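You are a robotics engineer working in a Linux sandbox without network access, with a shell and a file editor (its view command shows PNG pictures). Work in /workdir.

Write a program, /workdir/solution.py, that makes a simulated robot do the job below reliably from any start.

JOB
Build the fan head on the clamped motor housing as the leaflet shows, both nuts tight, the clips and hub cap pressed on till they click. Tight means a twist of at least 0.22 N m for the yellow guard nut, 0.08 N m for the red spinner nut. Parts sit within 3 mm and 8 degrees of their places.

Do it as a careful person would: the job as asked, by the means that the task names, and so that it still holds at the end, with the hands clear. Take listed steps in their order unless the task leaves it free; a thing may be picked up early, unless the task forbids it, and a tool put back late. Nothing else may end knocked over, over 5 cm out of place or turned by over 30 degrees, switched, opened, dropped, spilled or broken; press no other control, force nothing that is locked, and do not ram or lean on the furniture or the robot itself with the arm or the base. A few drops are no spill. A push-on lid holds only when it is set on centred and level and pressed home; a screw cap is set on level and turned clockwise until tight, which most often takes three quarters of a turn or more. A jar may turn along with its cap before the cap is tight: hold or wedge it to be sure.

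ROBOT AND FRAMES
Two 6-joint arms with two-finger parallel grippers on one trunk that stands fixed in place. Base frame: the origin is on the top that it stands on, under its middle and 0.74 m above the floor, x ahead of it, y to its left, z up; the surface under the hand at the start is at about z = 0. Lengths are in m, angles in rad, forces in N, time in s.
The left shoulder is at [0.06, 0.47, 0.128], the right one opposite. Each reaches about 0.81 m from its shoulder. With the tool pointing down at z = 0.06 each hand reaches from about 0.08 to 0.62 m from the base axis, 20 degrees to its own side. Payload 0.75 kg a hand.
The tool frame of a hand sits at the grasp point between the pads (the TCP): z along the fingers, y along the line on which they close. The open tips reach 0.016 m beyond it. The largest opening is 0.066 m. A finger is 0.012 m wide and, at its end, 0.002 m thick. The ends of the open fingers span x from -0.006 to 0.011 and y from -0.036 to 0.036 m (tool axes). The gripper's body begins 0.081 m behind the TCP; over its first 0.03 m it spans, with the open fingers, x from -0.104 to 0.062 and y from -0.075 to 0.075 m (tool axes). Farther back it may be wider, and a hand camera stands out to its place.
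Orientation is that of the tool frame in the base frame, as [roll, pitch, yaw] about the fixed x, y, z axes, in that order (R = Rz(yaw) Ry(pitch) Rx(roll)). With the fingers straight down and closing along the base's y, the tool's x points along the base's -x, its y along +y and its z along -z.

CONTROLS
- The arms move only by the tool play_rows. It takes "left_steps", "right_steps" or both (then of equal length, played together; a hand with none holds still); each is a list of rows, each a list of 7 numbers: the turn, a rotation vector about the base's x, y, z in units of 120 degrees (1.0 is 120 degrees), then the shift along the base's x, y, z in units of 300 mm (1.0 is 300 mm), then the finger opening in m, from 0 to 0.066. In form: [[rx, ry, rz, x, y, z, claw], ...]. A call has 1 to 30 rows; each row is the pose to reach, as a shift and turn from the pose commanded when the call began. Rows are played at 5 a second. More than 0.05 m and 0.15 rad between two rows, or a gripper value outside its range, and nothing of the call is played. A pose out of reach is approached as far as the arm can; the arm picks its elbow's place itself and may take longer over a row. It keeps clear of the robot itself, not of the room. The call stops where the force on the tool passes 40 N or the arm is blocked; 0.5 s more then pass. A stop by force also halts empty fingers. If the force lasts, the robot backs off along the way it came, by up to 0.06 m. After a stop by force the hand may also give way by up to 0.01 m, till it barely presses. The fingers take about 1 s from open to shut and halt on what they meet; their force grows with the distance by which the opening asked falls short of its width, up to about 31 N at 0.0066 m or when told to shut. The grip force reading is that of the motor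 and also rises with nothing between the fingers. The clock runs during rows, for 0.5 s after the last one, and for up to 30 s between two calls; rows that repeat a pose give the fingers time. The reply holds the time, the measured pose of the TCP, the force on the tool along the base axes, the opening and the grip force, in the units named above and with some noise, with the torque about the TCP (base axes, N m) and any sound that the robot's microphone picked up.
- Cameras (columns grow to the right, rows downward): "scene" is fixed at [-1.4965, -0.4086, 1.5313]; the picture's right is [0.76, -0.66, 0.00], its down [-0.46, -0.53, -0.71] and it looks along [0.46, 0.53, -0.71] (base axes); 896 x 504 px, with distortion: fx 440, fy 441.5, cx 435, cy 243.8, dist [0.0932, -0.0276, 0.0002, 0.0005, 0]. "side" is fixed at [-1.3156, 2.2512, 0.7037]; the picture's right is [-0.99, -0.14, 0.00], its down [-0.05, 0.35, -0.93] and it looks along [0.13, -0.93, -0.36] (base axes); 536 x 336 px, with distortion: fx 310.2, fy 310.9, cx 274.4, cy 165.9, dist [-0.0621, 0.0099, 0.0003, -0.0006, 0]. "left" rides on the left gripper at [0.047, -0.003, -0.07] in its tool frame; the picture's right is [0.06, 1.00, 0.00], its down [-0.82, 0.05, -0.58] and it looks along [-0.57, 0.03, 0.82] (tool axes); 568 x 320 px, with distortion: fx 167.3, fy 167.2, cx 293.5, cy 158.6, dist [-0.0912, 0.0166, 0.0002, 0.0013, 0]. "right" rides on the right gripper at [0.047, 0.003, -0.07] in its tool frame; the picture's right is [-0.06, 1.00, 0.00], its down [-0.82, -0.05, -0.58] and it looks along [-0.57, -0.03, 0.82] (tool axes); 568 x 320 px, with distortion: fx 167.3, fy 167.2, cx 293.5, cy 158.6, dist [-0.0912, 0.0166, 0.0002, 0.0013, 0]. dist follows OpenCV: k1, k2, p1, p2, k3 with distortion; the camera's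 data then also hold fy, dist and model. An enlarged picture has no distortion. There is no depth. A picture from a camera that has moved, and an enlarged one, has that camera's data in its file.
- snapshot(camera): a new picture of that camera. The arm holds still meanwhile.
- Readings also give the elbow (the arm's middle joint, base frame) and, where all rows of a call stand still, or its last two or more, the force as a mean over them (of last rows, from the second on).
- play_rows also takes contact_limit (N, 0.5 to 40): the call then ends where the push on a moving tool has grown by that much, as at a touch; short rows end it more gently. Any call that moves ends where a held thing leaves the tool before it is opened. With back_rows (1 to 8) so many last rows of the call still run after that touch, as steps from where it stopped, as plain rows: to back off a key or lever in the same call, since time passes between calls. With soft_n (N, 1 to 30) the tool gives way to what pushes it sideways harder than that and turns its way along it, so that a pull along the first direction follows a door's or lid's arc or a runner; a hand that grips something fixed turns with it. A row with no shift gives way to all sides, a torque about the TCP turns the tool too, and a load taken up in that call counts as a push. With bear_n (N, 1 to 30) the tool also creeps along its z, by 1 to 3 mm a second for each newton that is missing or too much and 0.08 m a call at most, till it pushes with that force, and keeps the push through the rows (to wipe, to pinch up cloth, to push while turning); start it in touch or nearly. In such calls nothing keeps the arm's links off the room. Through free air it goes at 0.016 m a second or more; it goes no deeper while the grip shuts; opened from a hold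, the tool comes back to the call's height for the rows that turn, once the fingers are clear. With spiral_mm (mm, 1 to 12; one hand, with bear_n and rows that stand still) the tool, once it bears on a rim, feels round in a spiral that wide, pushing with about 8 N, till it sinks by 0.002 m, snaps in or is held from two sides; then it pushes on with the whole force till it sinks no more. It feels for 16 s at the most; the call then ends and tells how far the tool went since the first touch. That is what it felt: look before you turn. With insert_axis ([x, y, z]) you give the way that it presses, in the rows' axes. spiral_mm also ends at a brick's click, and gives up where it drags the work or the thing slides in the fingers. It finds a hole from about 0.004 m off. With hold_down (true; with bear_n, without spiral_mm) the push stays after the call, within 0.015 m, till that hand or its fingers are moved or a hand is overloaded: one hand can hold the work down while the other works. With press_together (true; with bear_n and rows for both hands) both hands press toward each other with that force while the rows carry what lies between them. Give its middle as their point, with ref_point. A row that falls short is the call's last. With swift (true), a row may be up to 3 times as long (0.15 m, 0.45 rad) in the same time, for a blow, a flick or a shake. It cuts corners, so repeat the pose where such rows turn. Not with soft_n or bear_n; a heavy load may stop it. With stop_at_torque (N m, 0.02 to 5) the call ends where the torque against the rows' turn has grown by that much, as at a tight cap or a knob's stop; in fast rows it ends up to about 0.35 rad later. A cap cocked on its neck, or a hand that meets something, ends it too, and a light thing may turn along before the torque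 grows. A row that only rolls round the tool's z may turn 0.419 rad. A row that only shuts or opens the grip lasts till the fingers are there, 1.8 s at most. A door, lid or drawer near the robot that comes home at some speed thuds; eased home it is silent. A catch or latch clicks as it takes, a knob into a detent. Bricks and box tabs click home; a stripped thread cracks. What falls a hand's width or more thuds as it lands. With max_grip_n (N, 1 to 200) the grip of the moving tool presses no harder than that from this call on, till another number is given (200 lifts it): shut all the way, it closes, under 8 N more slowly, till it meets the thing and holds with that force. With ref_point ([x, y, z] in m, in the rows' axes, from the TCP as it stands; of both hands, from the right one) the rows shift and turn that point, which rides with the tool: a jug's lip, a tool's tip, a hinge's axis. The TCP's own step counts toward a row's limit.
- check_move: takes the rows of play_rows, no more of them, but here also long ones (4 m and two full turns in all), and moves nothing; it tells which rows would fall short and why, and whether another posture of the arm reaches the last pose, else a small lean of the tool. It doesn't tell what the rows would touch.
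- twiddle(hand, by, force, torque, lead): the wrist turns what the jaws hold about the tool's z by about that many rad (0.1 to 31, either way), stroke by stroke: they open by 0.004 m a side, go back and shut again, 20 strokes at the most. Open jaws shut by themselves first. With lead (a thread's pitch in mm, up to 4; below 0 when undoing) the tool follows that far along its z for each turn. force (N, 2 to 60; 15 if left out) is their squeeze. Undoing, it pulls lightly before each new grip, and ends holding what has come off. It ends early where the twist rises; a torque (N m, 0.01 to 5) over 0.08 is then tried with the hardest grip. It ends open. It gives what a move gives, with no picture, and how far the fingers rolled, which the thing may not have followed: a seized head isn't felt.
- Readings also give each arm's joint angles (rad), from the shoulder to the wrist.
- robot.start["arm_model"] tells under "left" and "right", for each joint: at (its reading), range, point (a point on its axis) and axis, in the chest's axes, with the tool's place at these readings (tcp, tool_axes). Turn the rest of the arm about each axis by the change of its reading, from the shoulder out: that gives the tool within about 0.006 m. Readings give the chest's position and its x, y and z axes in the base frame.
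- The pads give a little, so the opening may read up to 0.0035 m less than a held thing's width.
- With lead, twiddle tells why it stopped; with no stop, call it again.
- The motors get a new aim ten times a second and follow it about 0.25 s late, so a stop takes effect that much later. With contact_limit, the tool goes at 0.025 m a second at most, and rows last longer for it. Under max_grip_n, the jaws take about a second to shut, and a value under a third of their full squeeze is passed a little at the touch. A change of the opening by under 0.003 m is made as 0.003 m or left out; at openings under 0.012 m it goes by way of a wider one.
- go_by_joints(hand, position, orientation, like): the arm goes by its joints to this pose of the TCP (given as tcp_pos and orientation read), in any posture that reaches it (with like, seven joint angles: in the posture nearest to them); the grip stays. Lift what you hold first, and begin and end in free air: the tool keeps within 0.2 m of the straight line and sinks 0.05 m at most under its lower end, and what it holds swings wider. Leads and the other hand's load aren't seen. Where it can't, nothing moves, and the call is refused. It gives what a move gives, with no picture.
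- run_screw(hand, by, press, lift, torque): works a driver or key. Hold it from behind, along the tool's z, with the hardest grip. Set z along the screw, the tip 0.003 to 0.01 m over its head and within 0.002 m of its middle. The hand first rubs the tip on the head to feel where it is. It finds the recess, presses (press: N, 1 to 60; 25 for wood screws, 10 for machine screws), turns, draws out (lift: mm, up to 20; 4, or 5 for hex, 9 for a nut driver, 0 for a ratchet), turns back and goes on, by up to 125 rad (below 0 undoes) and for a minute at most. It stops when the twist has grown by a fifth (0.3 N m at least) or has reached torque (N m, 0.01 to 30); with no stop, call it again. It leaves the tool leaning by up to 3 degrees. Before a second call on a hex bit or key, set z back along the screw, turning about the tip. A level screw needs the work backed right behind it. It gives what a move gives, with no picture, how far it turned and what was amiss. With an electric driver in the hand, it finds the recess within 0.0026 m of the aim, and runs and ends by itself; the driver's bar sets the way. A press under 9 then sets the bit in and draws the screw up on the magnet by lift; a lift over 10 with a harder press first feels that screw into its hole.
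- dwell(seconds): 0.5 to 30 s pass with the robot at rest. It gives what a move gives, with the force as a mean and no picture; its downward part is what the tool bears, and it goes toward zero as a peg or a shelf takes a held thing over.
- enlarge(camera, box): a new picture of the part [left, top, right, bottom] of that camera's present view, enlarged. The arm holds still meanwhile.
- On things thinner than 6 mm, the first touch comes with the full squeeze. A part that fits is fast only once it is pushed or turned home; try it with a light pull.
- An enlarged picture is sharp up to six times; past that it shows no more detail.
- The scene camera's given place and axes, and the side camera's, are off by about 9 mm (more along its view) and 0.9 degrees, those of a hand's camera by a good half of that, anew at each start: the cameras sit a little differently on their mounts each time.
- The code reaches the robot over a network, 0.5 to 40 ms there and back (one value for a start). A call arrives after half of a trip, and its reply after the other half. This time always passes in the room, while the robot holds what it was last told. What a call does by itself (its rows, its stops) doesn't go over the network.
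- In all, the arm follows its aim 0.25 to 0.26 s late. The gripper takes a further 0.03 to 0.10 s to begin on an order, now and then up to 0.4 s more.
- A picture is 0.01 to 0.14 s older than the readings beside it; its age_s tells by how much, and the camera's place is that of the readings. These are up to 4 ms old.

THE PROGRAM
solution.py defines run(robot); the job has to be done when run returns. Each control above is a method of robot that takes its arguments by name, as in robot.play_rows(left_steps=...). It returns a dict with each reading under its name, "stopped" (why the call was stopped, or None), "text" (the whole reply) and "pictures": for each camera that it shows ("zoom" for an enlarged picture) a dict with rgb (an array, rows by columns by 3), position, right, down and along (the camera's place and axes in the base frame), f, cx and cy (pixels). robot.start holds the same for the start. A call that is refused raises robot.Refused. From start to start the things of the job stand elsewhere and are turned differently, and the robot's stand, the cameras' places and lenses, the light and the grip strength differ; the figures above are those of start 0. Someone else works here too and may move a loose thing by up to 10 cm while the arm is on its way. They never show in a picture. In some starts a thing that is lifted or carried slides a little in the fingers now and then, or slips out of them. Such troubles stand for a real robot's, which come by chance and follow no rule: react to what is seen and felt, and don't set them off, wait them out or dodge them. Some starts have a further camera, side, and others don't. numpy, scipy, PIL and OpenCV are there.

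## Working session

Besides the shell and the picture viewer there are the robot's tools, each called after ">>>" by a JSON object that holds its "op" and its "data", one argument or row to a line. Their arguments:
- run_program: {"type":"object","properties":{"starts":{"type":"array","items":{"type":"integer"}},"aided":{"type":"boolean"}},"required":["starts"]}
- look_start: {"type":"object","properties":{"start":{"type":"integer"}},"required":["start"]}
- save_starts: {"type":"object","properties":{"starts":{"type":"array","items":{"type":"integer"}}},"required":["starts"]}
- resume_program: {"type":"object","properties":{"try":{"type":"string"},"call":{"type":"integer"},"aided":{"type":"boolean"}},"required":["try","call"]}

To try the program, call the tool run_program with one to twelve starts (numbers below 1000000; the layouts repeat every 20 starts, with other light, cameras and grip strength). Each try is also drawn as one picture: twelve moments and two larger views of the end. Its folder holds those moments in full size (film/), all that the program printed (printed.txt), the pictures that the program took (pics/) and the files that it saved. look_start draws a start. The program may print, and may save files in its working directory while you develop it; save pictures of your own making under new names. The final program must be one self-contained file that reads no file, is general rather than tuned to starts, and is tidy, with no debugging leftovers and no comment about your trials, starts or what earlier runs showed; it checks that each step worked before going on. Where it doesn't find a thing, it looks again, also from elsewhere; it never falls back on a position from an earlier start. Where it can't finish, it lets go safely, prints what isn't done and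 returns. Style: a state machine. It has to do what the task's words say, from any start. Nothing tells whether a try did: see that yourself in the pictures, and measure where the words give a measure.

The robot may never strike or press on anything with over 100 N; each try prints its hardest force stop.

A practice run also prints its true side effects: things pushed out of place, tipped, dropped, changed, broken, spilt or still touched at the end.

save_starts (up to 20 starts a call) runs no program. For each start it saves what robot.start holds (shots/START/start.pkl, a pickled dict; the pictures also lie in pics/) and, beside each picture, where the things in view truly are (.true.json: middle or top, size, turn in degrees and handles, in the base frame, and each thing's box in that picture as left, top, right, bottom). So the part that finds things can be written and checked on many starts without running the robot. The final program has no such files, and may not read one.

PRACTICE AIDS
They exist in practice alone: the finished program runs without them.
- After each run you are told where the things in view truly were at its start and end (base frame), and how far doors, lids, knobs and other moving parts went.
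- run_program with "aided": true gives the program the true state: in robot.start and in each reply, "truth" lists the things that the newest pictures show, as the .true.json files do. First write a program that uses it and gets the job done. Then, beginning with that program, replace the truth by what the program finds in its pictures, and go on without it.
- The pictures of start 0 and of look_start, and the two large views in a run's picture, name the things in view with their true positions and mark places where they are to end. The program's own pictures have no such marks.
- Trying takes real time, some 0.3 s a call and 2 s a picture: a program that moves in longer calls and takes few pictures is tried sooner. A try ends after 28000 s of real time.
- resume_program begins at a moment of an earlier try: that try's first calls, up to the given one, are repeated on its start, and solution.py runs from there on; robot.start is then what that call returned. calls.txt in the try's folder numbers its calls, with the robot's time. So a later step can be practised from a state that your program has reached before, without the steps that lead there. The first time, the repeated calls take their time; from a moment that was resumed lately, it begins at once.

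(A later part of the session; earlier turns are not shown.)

```bash
cd /workdir; cat src/e_arm.py src/f_bench.py
```

```text
# ---------------------------------------------------------------- moving an arm

class Trouble(Exception):
    """A step did not go as it should."""


def tool_pose(position, facing, lean=0.0):
    """The fingers point down, or lean out by `lean` the way that the camera is facing."""
    return pose(position, pointing_down(facing) @ turn([0, -lean, 0]))


def raised(frame, height):
    return pose(UP * height) @ frame


def withdrawn(tool, distance):
    return tool @ pose(-UP * distance)


class Arm:
    """One arm: moves the true tool to true poses in spite of soft, sticking joints."""
    OPEN = 0.066
    UPPER, FORE, HAND, CROOK = 0.306, 0.300, 0.200, 0.197     # links, and the upper arm's bend (rad)
    REACH = 0.596           # shoulder to wrist
    BEHIND = 0.025          # how far the upper arm may swing out beyond its foot
    STIFFNESS = np.array([43.0, 265.0, 227.0, 10.0, 37.0, 10.0]) * 0.8      # N m per rad
    AIM_NOISE = np.diag([0.0007] * 3 + [0.002] * 3) ** 2

    def __init__(self, robot, side, world):
        self.robot, self.side = robot, side
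        self.calibration = world.admit(Calibration(robot.start, side))
        self.chain = self.calibration.chain
        self.lens = View(robot.start['pictures'][side], self.calibration)
        self.lens.rgb, self.heard = None, ''
        self.note(robot.start)
        self.aimed, self.opening, self.held = self.angles, self.OPEN, None
        # Two sags and six frictions, learnt on the way together with the error of the commanded pose.
        self.give = np.array([0.052, 0.017, 0.0018, 0.032, 0.009, 0.003, 0.0038, 0.0022])
        self.doubt = np.diag(np.r_[[0.003] * 3, [0.006] * 3, 0.12 * self.give[:2], 0.25 * self.give[2:]]) ** 2
        self.commanded = self.chain.forward(self.command(self.angles))[0]

    def note(self, reply):
        rough = np.array(reply[self.side + '_joint angles'])[JOINTS]
        exact = self.chain.solve(tool_reading(reply, self.side), rough)
        self.angles = rough if exact is None or np.abs(exact - rough).max() > 0.01 else exact
        self.width = reply[self.side + '_grip_width']
        self.wrench = np.r_[reply[self.side + '_contact_force'], reply[self.side + '_wrist_torque']]
        self.heard += str(reply.get('heard') or '')
        self.lens.angles, self.lens.opening = self.angles, self.width

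    @property
    def tool(self):
        return self.calibration.tool(self.angles)

    # ------------------------------------------------------------ postures

    def polar(self, tool):
        """A tool pose as distance, bearing and height from the shoulder, roll and tilt."""
        x, y = tool[:2, 3] - self.chain.shoulder[:2]
        bearing = math.atan2(y, x)
        axes = turn(-UP * bearing) @ tool[:3, :3]
        tilt = np.cross(-UP, axes[:, 2])
        tilt *= math.asin(min(1.0, length(tilt))) / max(length(tilt), 1e-9)
        roll = yaw_of(turn(-tilt) @ axes @ pointing_down(0).T)
        return np.array([math.hypot(x, y), bearing, tool[2, 3], roll, tilt[0], tilt[1]])

    def from_polar(self, values):
        distance, bearing, height, roll = values[:4]
        position = self.chain.shoulder * [1, 1, 0] + heading(bearing) * distance + UP * height
        return pose(position, turn(UP * bearing) @ turn([values[4], values[5], 0]) @ pointing_down(roll))

    def stretch(self, tool):
        """How far the wrist is from the shoulder, and how far the upper arm swings out sideways behind it."""
        wrist = tool[:3, 3] - self.HAND * tool[:3, 2] - self.chain.shoulder
        reach = length(wrist)
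        cosine = (self.UPPER ** 2 + reach ** 2 - self.FORE ** 2) / (2 * self.UPPER * reach)
        rise = math.asin(wrist[2] / reach) + math.acos(min(1.0, cosine)) + self.CROOK
        return reach, self.UPPER * math.cos(rise) * wrist[1] / length(wrist[:2]) * np.sign(self.chain.shoulder[1])

    def strain(self, tool):
        """How awkward a pose is; infinite if the arm cannot take it."""
        reach, behind = self.stretch(tool)
        if not 0.19 < reach < self.REACH or behind > self.BEHIND + 0.02:
            return math.inf
        roll = abs(self.polar(tool)[3])
        if roll > 2.75:
            return math.inf
        return (max(0, reach - 0.56) / 0.03) ** 2 + (max(0, 0.3 - reach) / 0.1) ** 2 + (max(0, behind) / 0.03) ** 2 + 0.08 * roll ** 2

    def eased(self, tool):
        """The pose, leant as little as brings it within reach and keeps the upper arm in."""
        values = self.polar(tool)
        for _ in range(70):
            reach, behind = self.stretch(tool)
            if reach < self.REACH and behind < self.BEHIND:
                break
            values[5] += -0.01 if reach > 0.5 else 0.01
            tool = self.from_polar(values)
        return tool

    def sweep(self, first, second, stride=0.035):
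        """Poses from `first` (left out) to `second`, swept round the shoulder."""
        start, change = self.polar(first), self.polar(second) - self.polar(first)
        way = max(length(change[:3] * [1, start[0], 1]), 0.25 * (abs(change[1] + change[3]) + length(change[4:])))
        count = max(1, math.ceil(way / stride))
        return [self.from_polar(start + change * i / count) for i in range(1, count + 1)]

    def crossings(self, first, last):
        """Ways from one pose to another: the plain sweep, then with the hand drawn in for the swing."""
        ends = [self.polar(first), self.polar(last)]
        nearer = min(ends[0][0], ends[1][0])
        for radius in (None, nearer, max(nearer - 0.08, 0.22)):
            corners = [first, *(self.from_polar(np.r_[radius, end[1:]]) for end in ends if radius), last]
            yield [self.eased(tool) for tool in [first] + [tool for leg in zip(corners, corners[1:]) for tool in self.sweep(*leg)]]

    # ------------------------------------------------------------ commands

    def slack(self, angles):
        """What `give` is multiplied by to tell each joint's sag and friction in this posture."""
        points = self.chain.forward(angles)[2][:, :2]
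        lever = length(points[4] - points[1])
        sag, friction = np.zeros((2, 6, 8))
        sag[1, 0], sag[2, 1] = lever, length(points[4] - points[2])
        friction[:, 2:] = np.diag([1, lever + 0.156, 1, 1, 1, 1])
        return sag, friction

    def command(self, angles, ways=np.zeros(6)):
        """The command that leaves the joints at `angles` when they come there in the given directions."""
        sag, friction = self.slack(angles)
        return angles - sag @ self.give + ways * (friction @ self.give)

    def play(self, commands, opening, **options):
        """Plays commanded joint angles as rows; tells whether the robot played them to the end."""
        poses, last = [], self.commanded
        for command in commands:
            tool = self.chain.forward(command)[0]
            shift, spin = tool[:3, 3] - last[:3, 3], turn_vector(tool[:3, :3] @ last[:3, :3].T)
            parts = max(1, math.ceil(max(length(shift) / 0.048, length(spin) / 0.145)))
            poses += [pose(last[:3, 3] + shift * i / parts, turn(spin * i / parts) @ last[:3, :3]) for i in range(1, parts + 1)]
            last = tool
        while poses:
            count = min(len(poses), 20 if 30 < len(poses) < 40 else 30)
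            batch, poses, origin = poses[:count], poses[count:], self.commanded
            rows = [[*(turn_vector(tool[:3, :3] @ origin[:3, :3].T) / (2 * math.pi / 3)),
                     *((tool[:3, 3] - origin[:3, 3]) / 0.3), opening] for tool in batch]
            reply = self.robot.play_rows(**{self.side + '_steps': np.array(rows).tolist()}, **options)
            self.note(reply)
            self.commanded, self.opening = batch[-1], opening
            if reply['stopped'] or any('out of reach' in key for key in reply):
                self.lose_command()
                return False
        return True

    def lose_command(self):
        """The robot has changed its aim by itself, so that the arm stays where it is."""
        self.commanded = self.chain.forward(self.command(self.angles))[0]
        self.doubt[:6, :6] += np.diag([0.005] * 3 + [0.02] * 3) ** 2

    def track(self, path, opening=None, free=True, start=None):
        """Takes the joints through `path`, each led by its friction, and leaves them at ease."""
        path = np.array([self.angles if start is None else start, *path])
        self.aimed = path[-1]
        ways = np.clip(np.diff(path, axis=0) * (len(path) - 1) / 0.0008, -1, 1)
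        commands = [self.command(angles, way) for angles, way in zip(path[:-1], [ways[0], *ways])]
        commands += [self.command(path[-1] + left * (path[-2] - path[-1]), ways[-1]) for left in (0.4, 0.1, 0, 0)]
        done = self.play(commands + [self.command(path[-1])], self.opening if opening is None else opening)
        if done and free:
            self.learn(path, ways[-1])
        return done

    def learn(self, path, ways):
        """Refines sag, friction and the commanded pose from how far the joints ended off their aim."""
        tool, jacobian, _ = self.chain.forward(path[-1])
        sag, friction = self.slack(path[-1])
        back = np.linalg.inv(jacobian)
        slopes = np.hstack([back[:, :3], back[:, 3:] @ tool[:3, :3], sag - ways[:, None] * friction])
        stuck = (np.abs(ways) < 1) | (np.abs(path[-1] - path[max(0, len(path) - 4)]) < 0.003)
        noise = back @ self.AIM_NOISE @ back.T + np.diag(0.0004 + stuck * 2 * (friction @ self.give)) ** 2
        travel = min(np.abs(path[-1] - path[0]).max(), 1.0)
        self.doubt[:6, :6] += np.diag([0.0001 + 0.0005 * travel] * 3 + [0.0002 + 0.0015 * travel] * 3) ** 2
        misses = self.angles - path[-1]
        weights = np.linalg.inv(slopes @ self.doubt @ slopes.T + noise)
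        gain = self.doubt @ slopes.T @ weights / max(1.0, misses @ weights @ misses / 40)
        step = gain @ misses
        self.doubt -= gain @ slopes @ self.doubt
        self.commanded = pose(self.commanded[:3, 3] + step[:3], self.commanded[:3, :3] @ turn(step[3:6]))
        self.give = np.maximum(self.give + step[6:], 0.0005)

    def follow(self, tools, **options):
        path = [self.angles]
        for tool in tools:
            angles = self.calibration.angles_for(tool, path[-1])
            if angles is None:
                raise Trouble(f'the {self.side} arm cannot reach a place on its way')
            path.append(np.clip(angles, *(self.chain.limits + [0.04, -0.04]).T))
        return self.track(path[1:], **options)

    def glide(self, tool, stride=0.01, **options):
        return self.follow(self.sweep(self.tool, tool, stride), **options)

    def trim(self, goal, point, within=0.0003):
        """With the wrist alone, brings a point that rides with the tool right above its place at `goal`."""
        for _ in range(5):
            tool = self.tool
            miss = np.r_[(apply(goal, point) - apply(tool, point))[:2], turn_vector(goal[:3, :3] @ tool[:3, :3].T)[2]]
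            if length(miss * [1, 1, 0.1]) < within:
                break
            jacobian = self.chain.forward(self.angles + self.calibration.value[:6])[1][:, 3:]
            slopes = np.vstack([(jacobian[:3] - cross_matrix(tool[:3, :3] @ point) @ jacobian[3:])[:2], jacobian[5]])
            start = np.r_[self.aimed[:3], self.angles[3:]]
            self.track([start + np.r_[0, 0, 0, np.clip(np.linalg.solve(slopes, miss), -0.03, 0.03)]], start=start)

    def settle(self, goal, point, within):
        """Brings the tool to `goal` with the whole arm and then with the wrist; tells whether it is close to it."""
        for leeway in (0.0018, 0.0022, 0.0028, 0.0035):
            if length(goal[:3, 3] - self.tool[:3, 3]) > leeway:
                self.glide(goal, 0.005)
            if abs(goal[2, 3] - self.tool[2, 3]) < leeway:
                self.trim(goal, point, within)
                if abs(goal[2, 3] - self.tool[2, 3]) < leeway + 0.0005:
                    return True
        return False

    def feel_down(self, goal, careful=0.0):
        """Lowers the tool to `goal` or till it sinks no more, in shorter steps while it is more than `careful` above it."""
        gap = self.tool[2, 3] - goal[2, 3]
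        while gap > 0.001:
            self.glide(raised(goal, max(gap - (0.0055 if gap > careful else 0.009), -0.003)), 0.004, free=False)
            before, gap = gap, self.tool[2, 3] - goal[2, 3]
            if gap > before - 0.001:
                break

    def push(self, force):
        """Bears down with about this force, the elbow holding back by its friction; 0 leaves the arm at ease."""
        bend = self.chain.forward(self.angles)[1][2] * -force / self.STIFFNESS
        return self.play([self.command(self.angles + bend, np.sign(bend) * [0, 0, -1.4, 0, 0, 0])] * 2, self.opening)

    def press(self, forces, floor):
        """Bears down harder and harder till something clicks, or the tool skids or is down at `floor`; tells whether it clicked."""
        start = self.tool
        for force in forces:
            skids = length((self.tool - start)[:2, 3]) > 0.004
            if 'snap' in self.heard or skids or self.tool[2, 3] < floor or not self.push(force):
                break
        self.push(0)
        return 'snap' in self.heard

    def roll(self, angle, drop=0.0, **options):
        """Turns the last joint to `angle` while the shoulder lets the hand sink by `drop`."""
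        change = np.array([0, -drop / self.chain.forward(self.angles)[1][2, 1], 0, 0, 0, angle - self.angles[5]])
        count = max(1, math.ceil(abs(change[5]) / 0.14))
        ways = np.sign(change) * [0, 0.7, 0, 0, 0, 1]
        return self.play([self.command(self.angles + change * i / count, ways) for i in range(1, count + 1)], self.opening, **options)

    def wind(self, angle):
        """Winds the last joint's command on by a small angle; tells the twist that resists."""
        self.play([self.chain.solve(self.commanded, self.angles) + np.eye(6)[5] * angle] * 2, self.opening)
        return self.wrench[5]

    def set_fingers(self, opening):
        reply = self.robot.play_rows(**{self.side + '_steps': [[0.0] * 6 + [opening]] * 3})
        self.opening = opening
        self.note(reply)

    # ------------------------------------------------------------ pictures

    def picture(self, box=None):
        if box is None:
            reply = self.robot.snapshot(camera=self.side)
        else:
            reply = self.robot.enlarge(camera=self.side, box=[float(edge) for edge in box])
        picture = reply['pictures'][self.side if box is None else 'zoom']
        self.heard += str(reply.get('heard') or '')
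        exact = self.chain.solve(camera_pose(picture) @ inverse(self.calibration.drawn_mount), self.angles)
        return View(picture, self.calibration, self.angles if exact is None else exact, self.width)

    def close_up(self, pixels, zoom=6.0):
        """A picture, enlarged by `zoom` at most, that takes in the given pixels."""
        size = np.array([self.lens.width, self.lens.height], float)
        low, high = np.clip(pixels.min(0), 0, size), np.clip(pixels.max(0), 0, size)
        span = size * np.clip((1.08 * (high - low) / size).max(), 1 / np.clip(zoom, 1, 6), 1)
        corner = np.clip((low + high - span) / 2, 0, size - span)
        return self.picture(np.r_[corner, corner + span])

# ---------------------------------------------------------------- the bench: what is on it, and ways across it

class Part:
    """One thing on the bench; `thing` is where it rests, and None while it is held or not found."""

    def __init__(self, shape, step=0, base=None, bearing=0.0):
        self.shape, self.step, self.base, self.thing = shape, step, base, None
        self.place = shape.fit and level_pose(0, 0, 0, bearing) @ level_pose(shape.fit.out, 0, shape.fit.z, shape.fit.yaw)
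        self.mounted, self.fastened = base is None, False
        self.last_seen = None
        self.mishaps = []       # poses of a tool in which taking or mounting it went wrong

    @property
    def seat(self):
        """Where it is to end."""
        frame = self.thing.frame if self.mounted else self.base.seat @ self.place
        return level_pose(*frame[:3, 3], yaw_of(frame))

    def sits(self, height):
        """Whether it is on its mate, less than `height` above its seat."""
        offset = self.thing.position - self.seat[:3, 3]
        return length(offset[:2]) < 4 * self.shape.fit.play and -0.003 < offset[2] < height

    @property
    def lodged(self):
        return self.sits(self.shape.fit.mouth)


class Held:
    """A part in a hand, kept in the camera's axes."""

    def __init__(self, part, arm):
        self.part, self.shape, self.calibration = part, part.shape, arm.calibration
        self.in_camera = inverse(arm.lens.camera) @ part.thing.frame

    @property
    def in_tool(self):
        return self.calibration.mount @ self.in_camera

    def fills(self, width):
        """Whether the part may be what keeps the fingers this far apart."""
        return -0.003 < width - self.shape.hold.width < 0.003

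    def hull(self):
        return apply(self.in_tool, [(x + ring * math.cos(angle), y + ring * math.sin(angle), low)
                                    for x, y, radius, low, _ in self.shape.bulk for ring in np.arange(radius, 0, -0.02)
                                    for angle in np.linspace(0, 2 * math.pi, 3 + int(ring / 0.004), endpoint=False)])


class Obstacle:
    def __init__(self, shape, frame):
        self.shape, self.position, self.back = shape, frame[:3, 3].tolist(), inverse(frame)


def clearance(points, obstacles, enough=0.03):
    """The least gap between the points and the obstacles, if it is less than `enough`."""
    gap, columns = enough, np.ascontiguousarray(points.T)
    low, high = columns.min(1).tolist(), columns.max(1).tolist()
    for obstacle in obstacles:
        (x, y, z), shape = obstacle.position, obstacle.shape
        span, top = 1.3 * shape.size + gap, z + shape.top + gap
        if low[0] - span < x < high[0] + span and low[1] - span < y < high[1] + span and low[2] < top:
            near = (columns[2] < top) & ((columns[0] - x) ** 2 + (columns[1] - y) ** 2 < span ** 2)
            if near.any():
                gap = min(gap, shape.distance(apply(obstacle.back, points[near])).min())
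    return gap


def headroom(points, obstacles):
    """The least gap that the points leave to the obstacles as they go straight up."""
    return clearance((points + np.arange(0.015, 0.13, 0.015)[:, None, None] * UP).reshape(-1, 3), obstacles)


class Bench:
    ROOM = 0.02     # kept between a travelling hand and everything else

    def __init__(self, robot, parts):
        self.world = World()
        self.arms = [Arm(robot, side, self.world) for side in ('left', 'right')]
        self.parts = parts

    def put(self, part, frame, **doubts):
        part.thing = self.world.admit(Thing(part.shape, frame, **doubts))

    def mate(self, part, frame, rise=0.0025, tilt=0.02):
        """Notes that the part sits on its base, about at `frame`."""
        base, spin = part.base.thing, 0.015 if part.shape.keyed else 0.04
        self.put(part, inverse(base.frame) @ frame, base=base, shift=part.shape.fit.play, rise=rise, tilt=tilt, spin=spin)

    def loosen(self, part):
        """Allows for the part to have been nudged."""
        thing = part.thing
        self.put(part, nudged(thing.anchor, thing.value), base=thing.base, shift=0.003, spin=0.05, rise=thing.sigma[2], tilt=thing.sigma[3])

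    @staticmethod
    def forget(part):
        if part.thing:
            part.last_seen, part.thing = part.thing.position, None

    def obstacles(self, *but):
        known = [part for part in self.parts if part.thing and part not in but]
        return [Obstacle(Stand(), np.eye(4))] + [Obstacle(part.shape, part.thing.frame) for part in known]

    @staticmethod
    def hull(arm, opening=0.0):
        points = Fingers(max(opening, arm.width)).hull()
        return points if arm.held is None else np.vstack([points, arm.held.hull()])

    def viewpoint(self, arm, target, height, facing=None, slant=0.42):
        """An easy pose from which the camera sees the point `target`, the finger tips `height` above it."""
        bearing = arm.polar(pose(target))[1]
        obstacles, hull = self.obstacles(), self.hull(arm)
        options = []
        for extra in (0, 0.03, 0.06, 0.1):
            for swing in np.arange(-2.4, 2.5, 0.4):
                back = heading(bearing + swing) * (math.tan(slant) * (0.086 + height + extra) - 0.047)
                upright = tool_pose(target - back + UP * (height + extra + Fingers.tip), bearing + swing)
                tool = arm.eased(upright)
                gap = clearance(apply(tool, hull), obstacles)
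                wish = 0 if facing is None else 3 * wrap(bearing + swing - facing) ** 2
                lean = length(step_between(upright, tool)[3:])
                options.append((arm.strain(tool) + wish + 30 * extra + 20 * lean ** 2 + 1000 * max(0, self.ROOM - gap), tool))
        return min(options, key=RATING)[1]

    def travel(self, arm, goal, opening=None):
        """Takes the hand up, across and down to `goal`, high enough to clear loose parts wherever they are."""
        start, obstacles, hull = arm.tool, self.obstacles(), self.hull(arm, opening or 0.0)
        loose = [part for part in self.parts if not (part.mounted and part.thing) and not (arm.held and arm.held.part is part)]
        clutter = max([0.02] + [min(part.shape.top, 0.09) for part in loose])
        best = (-math.inf, None)
        for height in np.arange(min(start[2, 3], goal[2, 3]), 0.36, 0.02):
            first, last = (raised(tool, max(0, height - tool[2, 3])) for tool in (start, goal))
            for bends, across in enumerate(arm.crossings(first, last)):
                gaps = [min(points[:, 2].min() - clutter, clearance(points, obstacles))
                        for points in (apply(tool, hull) for tool in across)]
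                merit = min(min(gaps), self.ROOM) - 0.0004 * bends
                if merit > best[0] and all(arm.stretch(tool)[0] < arm.REACH + 0.002 for tool in across):
                    best = (merit, first, across, last)
                if min(gaps) >= self.ROOM or min(gaps[0], gaps[-1]) == min(gaps):
                    break
            if best[0] > self.ROOM - 0.001:
                break
        if best[0] < 0.004:
            raise Trouble(f'the {arm.side} arm has no free way')
        _, first, across, last = best
        up = [arm.eased(tool) for tool in arm.sweep(start, first, 0.02)[:-1]]
        down = [arm.eased(tool) for tool in arm.sweep(last, goal, 0.02)[:-1]] + [goal] if last[2, 3] > goal[2, 3] else []
        if not arm.follow(up + across[not first[2, 3] > start[2, 3]:] + down, opening=opening):
            raise Trouble(f'the {arm.side} arm was stopped on its way')

    def park(self, arm):
        place = arm.chain.shoulder * [1, 0.9, 0] + [0.26, 0, 0.21]
        if length(arm.tool[:3, 3] - place) > 0.03:
            self.travel(arm, tool_pose(place, 0.0))

    def make_way(self, arm):
        for other in self.arms:
            if other is not arm:
                self.park(other)
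```

```bash
cd /workdir; cat src/g_eyes.py src/h_plan.py
```

```text
# ---------------------------------------------------------------- looking

class Eyes:
    """Finds and measures things with the hand cameras."""
    # Lookouts of the left hand (x, y, facing, lean), mirrored for the right; they are tried a round at a time.
    LOOKOUTS = [[(0.27, 0.10, 0.0, 0.5), (0.20, 0.20, 0.0, 0.0), (0.37, 0.27, 0.0, 0.0), (0.30, 0.10, -1.57, 0.0)],
                [(0.30, 0.32, 1.4, 0.0), (0.22, 0.30, -1.57, 0.0), (0.36, 0.10, 0.0, 0.15), (0.25, 0.16, -0.4, 0.65)]]
    LOOKOUT_HEIGHT = 0.28
    # How far a held part may move: along the pads, across them and up, then about these axes (nan: by its sag).
    GRIPPED = (0.0007, 0.0007, 0.0004, 0.004, 0.004, 0.04)
    STAYED = (0.00015, 0.00015, 0.00015, 0.003, 0.003, 0.004)
    SLID = (0.0006, 0.0003, 0.002, math.nan, 0.025, 0.06)
    KNOCKED = (0.0015, 0.0003, 0.002, math.nan, 0.1, 0.06)

    def __init__(self, bench):
        self.bench, self.world = bench, bench.world
        self.rounds = list(self.LOOKOUTS)

    def start_afresh(self):
        """Forgets everything, as one thing may have been taken for another, and will search from other places first."""
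        self.world.discard()
        self.rounds.reverse()
        for part in self.bench.parts:
            part.thing = None

    def hiders(self, arm, view, subject, margin=0.0):
        """Tests for the points, in the camera's axes, that the fingers, a held part or other things hide."""
        camera = view.camera
        blocks = [(Fingers(view.opening), arm.calibration.mount, 0.0006 + margin / 2)]
        blocks += [(other.shape, other.back @ camera, margin) for other in self.bench.obstacles(subject)]
        if arm.held and arm.held.part is not subject:
            blocks.append((arm.held.shape, inverse(arm.held.in_camera), margin))
        return [lambda spots, shape=shape, back=back, extra=extra: shape.hide(back[:3, 3], apply(back, spots), extra)
                for shape, back, extra in blocks]

    def sight(self, arm, part, guesses):
        """Fits the part to one new close-up, from each guess (its frame in the camera's axes, and the spread)."""
        hiders, pixels = self.hiders(arm, arm.lens, part), []
        for frame, spread in guesses:
            edges = Edges(arm.lens, part.shape, frame, hiders)
            play = 2.5 * np.sqrt(np.einsum('ijk,kl,ijl->ij', edges.motion, spread, edges.motion)) + 3
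            pixels += [edges.pixels - play, edges.pixels + play] * (len(edges) >= 10)
        if not pixels:
            return []
        zoom = EDGE_NOISE * length(guesses[0][0][:3, 3]) / arm.lens.focal[0] / part.shape.rough
        view = arm.close_up(np.vstack(pixels), zoom)
        hiders = self.hiders(arm, view, part)
        sightings = [Sighting(view, part.shape, frame, spread, hiders) for frame, spread in guesses]
        return [sighting for sighting in sightings if sighting.convincing]

    def record(self, sighting, thing):
        self.world.record(sighting, thing)
        self.world.solve()

    def look(self, arm, part):
        """Measures a resting part from where the hand is; tells whether it was seen where it should be."""
        sightings = self.sight(arm, part, [self.world.expect(arm.lens, part.thing)])
        if sightings:
            self.record(sightings[0], part.thing)
        return bool(sightings)

    def find(self, arm, part):
        """The same for a loose part, which may be a little off where it was."""
        if self.look(arm, part):
            return True
        self.bench.loosen(part)
        return self.look(arm, part)

    def circle(self, arm, part, height, swings):
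        """Looks at the part from several sides; yields from each whether it was seen."""
        target = part.thing.position + UP * part.shape.top
        for swing in swings:
            self.bench.travel(arm, self.bench.viewpoint(arm, target, height, arm.polar(pose(target))[1] + swing), arm.OPEN)
            yield self.look(arm, part)

    def inspect(self, arm, part):
        """Looks at the part from where the hand is and, if need be, from two other sides."""
        return self.look(arm, part) or any(self.circle(arm, part, 0.06, (0.9, -0.9)))

    def sight_fingers(self, arm):
        frame, spread = self.world.expect(arm.lens, None)
        fingers = Fingers(arm.width)
        pixels = Edges(arm.lens, fingers, frame).pixels
        return Sighting(arm.close_up(np.vstack([pixels - 12, pixels + 12])), fingers, frame, spread)

    def look_at_fingers(self, arm):
        """Finds how the camera sits on the hand; where the fingers do not stand out clearly, tries from elsewhere."""
        sightings = [self.sight_fingers(arm)]
        for tool in [tool for other, tool in self.lookouts(None) if other is arm][1:5]:
            if sightings[-1].share > 0.96:
                break
            self.bench.make_way(arm)
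            self.bench.travel(arm, tool, arm.OPEN)
            sightings.append(self.sight_fingers(arm))
        best = max(sightings, key=lambda sighting: sighting.share)
        if not best.certain:
            raise Trouble(f'the {arm.side} camera does not see the fingers')
        self.record(best, None)

    def regard(self, arm, *changes):
        """Measures the held part anew; of the ways in which it may have moved, a later one has to fit clearly better."""
        held = arm.held
        tool = inverse(held.in_tool)
        pads = apply(tool, (0.003, 0, Fingers.tip - held.shape.hold.depth / 2))
        carry = carry_step(level_pose(*pads, math.atan2(-tool[0, 1], tool[1, 1])))
        spreads = [np.diag(np.where(np.isnan(change), held.shape.hold.sag, change)) ** 2 for change in changes]
        best = None
        for sighting in self.sight(arm, held.part, [(held.in_camera, carry @ spread @ carry.T) for spread in spreads]):
            if best is None or sighting.count > 1.15 * best.count + 2:
                best = sighting
        if best:
            held.in_camera = best.frame
        return best is not None

    def spot(self, arm, view, part):
        """Looks closely at the places where a whole picture hints at the part; tells whether one of them is it."""
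        shape, others = part.shape, self.bench.obstacles(part)
        chart = Chart(view, shape.cue, shape.cue.height, self.hiders(arm, view, part, 0.004))
        places = (place for place in chart.peaks(np.clip(shape.size, 0.02, 0.06))
                  if clearance(np.array([[*place, 0.005]]), others) > 0.002)
        turns = math.ceil((shape.period or 0) / 0.36) or 1
        for x, y in itertools.islice(places, 3):
            frames = [level_pose(x, y, 0, (shape.period or 0) * (i - turns // 2) / turns) for i in range(turns)]
            sightings = self.sight(arm, part, [self.world.expect_at(arm.lens, frame, 0.002 + 0.06 * shape.size, 0.1) for frame in frames])
            best = max(sightings, key=lambda sighting: sighting.share * sighting.count, default=None)
            if best and best.certain:
                seen = best.view.camera @ best.frame
                eye = best.view.camera[:3, 3]
                foot = eye + (seen[:3, 3] - eye) * eye[2] / (eye[2] - seen[2, 3])
                if clearance(foot[None] + UP * 0.005, others) > 0.004:
                    self.bench.put(part, level_pose(*foot, yaw_of(seen)), shift=0.05)
                    self.record(best, part.thing)
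                    return True
        return False

    def askew_guesses(self, arm, view, part):
        """The same for a part that has fallen, and may lie tilted or on top of something."""
        shape, cue, others, camera = part.shape, part.shape.fallen_cue, self.bench.obstacles(part), view.camera
        hiders, stride = self.hiders(arm, view, part), max(shape.size / 14, 0.003)
        shifts = np.array([(x * stride, y * stride, z) for x in range(-5, 6) for y in range(-5, 6) for z in (-0.012, 0, 0.012)])
        places = []
        for height in (0.015, 0.05, 0.085, 0.12):
            chart = Chart(view, cue, height, self.hiders(arm, view, part, 0.004))
            hints = (np.array([x, y, height]) for x, y in chart.peaks(0.05) if length([x, y] - part.last_seen[:2]) < 0.3)
            for hint in itertools.islice((hint for hint in hints if height < 0.02 or clearance(hint[None], others, 1) < shape.size), 3):
                blur, rated = 0.6 * stride * view.focal[0] / length(hint - camera[:3, 3]), []
                for attitude in shape.attitudes():
                    frame = pose(hint, attitude) @ pose(-UP * cue.height)
                    edges = Edges(view, shape, inverse(camera) @ frame, hiders)
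                    if len(edges) > 0.4 * edges.drawn and apply(frame, edges.points)[:, 2].min() > -0.015:
                        steps = np.c_[shifts @ attitude, 0 * shifts]
                        scores = edges.agreement(view, steps, max(blur, 1.0))
                        rated.append((scores.max(), nudged(frame, steps[scores.argmax()])))
                places += [sorted(rated, key=RATING, reverse=True)[:8]] * bool(rated)
        return sorted(places, key=lambda rated: -rated[0][0])

    def lookouts(self, near):
        """Arms and poses to search from; those round the point `near` come first."""
        if near is not None:
            target = near * [1, 1, 0]
            arm = min(self.bench.arms, key=lambda arm: length(target - arm.chain.shoulder))
            for swing in (0.0, 1.5, -1.5):
                yield arm, self.bench.viewpoint(arm, target, 0.2, arm.polar(pose(target))[1] + swing, slant=0.2)
        arms = sorted(self.bench.arms, key=lambda arm: abs(arm.tool[1, 3]))
        for lookouts in self.rounds:
            for arm in arms:
                side = np.sign(arm.chain.shoulder[1])
                for x, y, facing, lean in lookouts:
                    yield arm, arm.eased(tool_pose((x, side * y, self.LOOKOUT_HEIGHT), side * facing, lean))
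            arms.reverse()

    def search_seat(self, part):
        """Looks whether a part that was lost near its seat has stayed there."""
        seat, mouth = part.seat, part.shape.fit.mouth
        if length((part.last_seen - seat[:3, 3])[:2]) < 0.03 + part.shape.hold.out and part.last_seen[2] > 0.06:
            arm = min(self.bench.arms, key=lambda arm: length(arm.tool[:3, 3] - seat[:3, 3]))
            self.bench.mate(part, raised(seat, mouth / 2), rise=mouth / 3, tilt=0.1)
            if not self.inspect(arm, part):
                self.bench.forget(part)
                part.last_seen = part.last_seen * [1, 1, 0]

    def search(self, parts):
        """Looks from one place after another till all these parts are found."""
        for part in parts:
            if part.thing is None and part.last_seen is not None and part.base and part.base.thing:
                self.search_seat(part)
        parts = [part for part in parts if part.thing is None]
        if not parts:
            return
        for arm, tool in self.lookouts(parts[0].last_seen):
            self.bench.make_way(arm)
            self.bench.travel(arm, tool, opening=arm.OPEN)
            view, missed = arm.picture(), set()
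            for part in parts:
                if part.thing is None and part.shape.name not in missed and not self.spot(arm, view, part):
                    missed.add(part.shape.name)
            if not missed:
                return
        raise Trouble('not found: ' + ', '.join(sorted(missed)))

    def calibrate(self, arm, housing, guards):
        """Looks at the housing and the nearest guard from several sides, which tells how the arm truly stands."""
        guard = min(guards, key=lambda part: length(part.thing.position - arm.chain.shoulder))
        self.bench.make_way(arm)
        seen = 0
        for part, height, swing in ((guard, 0.15, 0), (housing, 0.12, -0.9), (housing, 0.08, 0.9), (guard, 0.11, 1.2), (guard, 0.11, -1.2)):
            target = part.thing.position + UP * part.shape.top / 2
            self.bench.travel(arm, self.bench.viewpoint(arm, target, height, arm.polar(pose(target))[1] + swing))
            seen += self.look(arm, guard) + self.look(arm, housing)
        return seen >= 5

# ---------------------------------------------------------------- choosing parts, arms and grips

class Station:
    """A place where a part is taken or left, with what stands round it and the height that it is come to from."""
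    LEANS = (0.0, 0.15, -0.15, 0.3, -0.3, 0.45, -0.45, 0.62, -0.62)
    STEEP_LEANS = (0.72, -0.72, -0.82)      # to reach under the fan
    FACINGS = 24

    def __init__(self, shape, frame, obstacles, mishaps=(), seat=False):
        self.shape, self.frame, self.seat = shape, frame, seat
        self.mishaps = [tool for tool in mishaps if length(tool[:3, 3] - frame[:3, 3]) < shape.size + shape.top + 0.04]
        middle = apply(frame, [UP * shape.top / 2])
        self.obstacles = [other for other in obstacles if clearance(middle, [other]) > 0]
        self.hull = Fingers(shape.hold.width + 0.006 if seat else shape.hold.opening).hull()
        self.rise = shape.fit.clear + 0.004 if seat else 0.02
        self.known = {}

    def grips(self):
        """Poses of the tool, in the part's frame, that grip it. A nut's upright grip has it on the wrist's axis."""
        hold = self.shape.hold
        corners = [(x, 0, Fingers.tip) for x in (Fingers.far, Fingers.near)]
        for lean in self.LEANS + (() if self.seat else self.STEEP_LEANS):
            pad = np.array([0.0 if self.shape.fit.thread and not lean else 0.0033, 0, Fingers.tip - hold.depth / 2])
            tool = tool_pose((0, 0, 0), 0.0, lean)
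            tool[:3, 3] = -apply(tool, pad) * [1, 1, 0] + UP * (hold.floor - apply(tool, corners)[:, 2].min())
            for facing in np.arange(self.FACINGS) * 2 * math.pi / self.FACINGS:
                if not (hold.out and abs(wrap(facing - math.pi / 4, math.pi / 2)) < 0.3):
                    for side in (-1, 1) if hold.out else (0,):
                        yield lean, side, facing, level_pose(0, 0, 0, facing) @ tool @ pose((0, side * hold.out, 0))

    def touches(self):
        """Poses of the tool, in the part's frame, with the shut finger tips on its top; their long edge stays level."""
        for lean in (0.0, 0.06, -0.06, 0.12, -0.12, 0.2, -0.2):
            tool = pose(rotation=pointing_down(0.0) @ turn([lean, 0, 0]))
            tool[:3, 3] = UP * self.shape.top - apply(tool, (Fingers.middle, -0.01 * tool[2, 1], Fingers.tip))
            for facing in np.arange(self.FACINGS) * 2 * math.pi / self.FACINGS:
                yield abs(lean), level_pose(0, 0, 0, facing) @ tool

    def strain(self, arm, tool):
        strain = arm.strain(tool)
        if strain == math.inf:
            return strain
        shun = sum(3 * math.exp(-3 * length(step_between(mishap, tool)[3:]) ** 2) for mishap in self.mishaps)
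        return max(strain, arm.strain(raised(tool, self.rise))) + 12 * (1 + tool[2, 2]) + shun

    def access(self, tool):
        """The gap left on the way to this pose, and for how far that way has to run along the fingers, under something."""
        points = apply(tool, self.hull)
        gap = min(clearance(points + UP * 0.002, self.obstacles), points[self.hull[:, 2] < -0.02, 2].min())
        best = (min(gap, headroom(points, self.obstacles)) if gap > 0.001 else gap, 0.0)
        for depth in () if self.seat or tool[2, 2] < -0.95 else (0.045, 0.075):
            if gap > 0.001 and best[0] < min(gap, 0.006):
                drawn = [points - tool[:3, 2] * (depth - short) for short in (0.03, 0.015, 0.0)]
                gap = min(gap, 0.006, clearance(np.vstack(drawn), self.obstacles))
                best = max(best, (min(gap, headroom(drawn[-1], self.obstacles)), depth), key=RATING)
        return best

    def crowding(self, tool):
        gap = self.access(tool)[0]
        return 5 * math.exp(-gap / 0.005) if gap > 0.001 else math.inf

    def easiest(self, arm, options):
        """Of options (kind, tool pose, choice), the effort and choice of each kind's easiest."""
        best = {}
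        for strain, kind, tool, choice in sorted(((self.strain(arm, option[1]), *option) for option in options), key=RATING):
            to_beat = best.get(kind, (math.inf,))[0]
            if strain + 0.2 < to_beat:
                effort = strain + self.crowding(tool)
                if effort < to_beat:
                    best[kind] = effort, choice
        return best

    def ways(self, arm, keyed):
        """The easiest grip of each kind; grips of one kind differ only by a turn that the part may be given."""
        if (arm, keyed) not in self.known:
            self.known[arm, keyed] = self.easiest(arm, [
                ((lean, side, keyed and round(wrap(facing + 0.001, keyed), 2)), self.frame @ grip, grip)
                for lean, side, facing, grip in self.grips() if not (lean and self.seat and self.shape.fit.thread)])
        return self.known[arm, keyed]

    def best_turn(self, arm):
        """The effort and turn with which the arm best leaves here what it holds."""
        period = self.seat and self.shape.keyed or 2 * math.pi / self.FACINGS
        turns = [level_pose(0, 0, 0, period * i) for i in range(round(2 * math.pi / period))]
        options = [(None, self.frame @ turned @ inverse(arm.held.in_tool), turned) for turned in turns]
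        return self.easiest(arm, options).get(None, (math.inf, None))


class Move:
    """Taking a part with one arm and grip from one station to another; with no source, pushing it where it is."""

    def __init__(self, effort=math.inf, part=None, arm=None, grip=None, source=None, station=None):
        self.effort, self.part, self.arm, self.grip, self.source, self.station = effort, part, arm, grip, source, station

    def depth(self):
        return self.source.access(self.source.frame @ self.grip)[1] if self.source else 0.0

    def short_of_grip(self, distance):
        """The pose of the tool this far above its grip, or back along the fingers if the part lies under something."""
        tool = self.part.thing.frame @ self.grip
        return self.arm.eased(withdrawn(tool, distance) if self.depth else raised(tool, distance))

    def __lt__(self, other):
        return self.effort < other.effort


class Planner:
    DETOUR = 4.0    # effort of setting a part down and gripping it anew
    SPOTS = [(x, y) for x in np.arange(0.10, 0.5, 0.04) for y in np.arange(-0.36, 0.37, 0.04)]

    def __init__(self, bench):
        self.bench = bench

    def scene(self, part):
        """What stands on the bench when this part's turn has come."""
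        earlier = [other for other in self.bench.parts if other.step < part.step and not other.mounted]
        return self.bench.obstacles(part, *earlier) + [Obstacle(other.shape, other.seat) for other in earlier]

    def source(self, part, later=False):
        return Station(part.shape, part.thing.frame, self.scene(part) if later else self.bench.obstacles(part), part.mishaps)

    def seat(self, part):
        return Station(part.shape, part.seat, self.scene(part), part.mishaps, seat=True)

    def ease(self, station):
        """The effort of the easiest grip there."""
        return min((effort for arm in self.bench.arms for effort, _ in station.ways(arm, None).values()), default=math.inf)

    def route(self, part, source, station):
        keyed = part.shape.keyed if station.seat else None
        moves = [Move(effort + station.ways(arm, keyed)[kind][0], part, arm, grip, source, station)
                 for arm in self.bench.arms for kind, (effort, grip) in source.ways(arm, keyed).items()
                 if kind in station.ways(arm, keyed)]
        return min(moves, default=Move())

    def spots(self, part, arms):
        """Free places on the bench, now and later; those that the given arms reach best come first."""
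        shape, obstacles = part.shape, self.bench.obstacles(part) + self.scene(part)
        ring = np.array([heading(angle) * shape.size + UP * z for angle in np.arange(0, 6.28, 0.4) for z in (0.005, 0.05, 0.09)])
        rated = []
        for spot in self.SPOTS:
            gap = clearance(ring + [*spot, 0], obstacles, 0.07)
            if gap > 0.03 and clearance(np.array([[*spot, 0.005]]), obstacles, 2 * shape.size) > shape.size:
                reaches = [length(spot - arm.chain.shoulder[:2]) for arm in arms]
                rated.append((sum(max(0, reach - 0.5, 0.34 - reach) for reach in reaches) - gap, spot))
        return [Station(shape, level_pose(*spot, 0), obstacles) for _, spot in sorted(rated, key=RATING)[:8]]

    def detour(self, part, source, seat):
        """The best move to a free place from which the part can then be taken to its seat."""
        takers, givers = ([arm for arm in self.bench.arms if station.ways(arm, None)] for station in (source, seat))
        teams = [[arm] for arm in takers if arm in givers] or [self.bench.arms]
        best = Move()
        for team in teams if takers else []:
            for station in self.spots(part, team)[:8 // len(teams)]:
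                move = self.route(part, source, station)
                if move < best:
                    move.effort += self.DETOUR + self.route(part, station, seat).effort
                    best = min(best, move)
        return best

    def thrust(self, part, seat):
        """The most upright way to bear on the part."""
        options = [(lean, part.thing.frame @ touch, touch) for lean, touch in seat.touches()]
        return min((Move(effort + 15 * lean, part, arm, touch, None, seat) for arm in self.bench.arms
                    for lean, (effort, touch) in seat.easiest(arm, options).items()), default=Move())

    def plan(self, part):
        source, seat = self.source(part), self.seat(part)
        if part.shape.fit.snaps and part.sits(0.004):
            return self.thrust(part, seat)
        move = self.route(part, source, seat)
        return move if move.effort < self.ease(source) + self.DETOUR + 1 else min(move, self.detour(part, source, seat))

    def allot(self, parts):
        """Gives like parts those of their bases that suit them best; returns the part to take next."""
        lodged = [part for part in parts if part.lodged]
        if lodged or len(parts) == 1:
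            return (lodged or parts)[0]
        bases, seats = [part.base for part in parts], [self.seat(part) for part in parts]
        efforts = [[min(self.route(part, source, seat).effort, 2 * self.DETOUR) + length((source.frame - seat.frame)[:2, 3]) ** 2
                    for seat in seats] for part, source in zip(parts, map(self.source, parts))]
        order = min(itertools.permutations(range(len(parts))), key=lambda order: sum(row[i] for row, i in zip(efforts, order)))
        for part, i in zip(parts, order):
            part.base = bases[i]
        return min(((row[i], part) for part, row, i in zip(parts, efforts, order)), key=RATING)[1]

    def clear_up(self, parts):
        """A move for one of these parts that would be hard to get at when its turn has come, if there is one."""
        for part in parts:
            source = self.source(part)
            if self.ease(self.source(part, later=True)) > self.ease(source) + self.DETOUR / 2:
                move = self.detour(part, source, self.seat(part))
                if move.part:
                    return move
        return None

    def stowage(self, arm):
        """The best free place to set down what the arm holds."""
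        options = [(station.best_turn(arm)[0], station) for station in self.spots(arm.held.part, [arm])]
        effort, station = min(options, key=RATING, default=(math.inf, None))
        if effort == math.inf:
            raise Trouble(f'there is no free place for the {arm.held.shape.name}')
        return station
```

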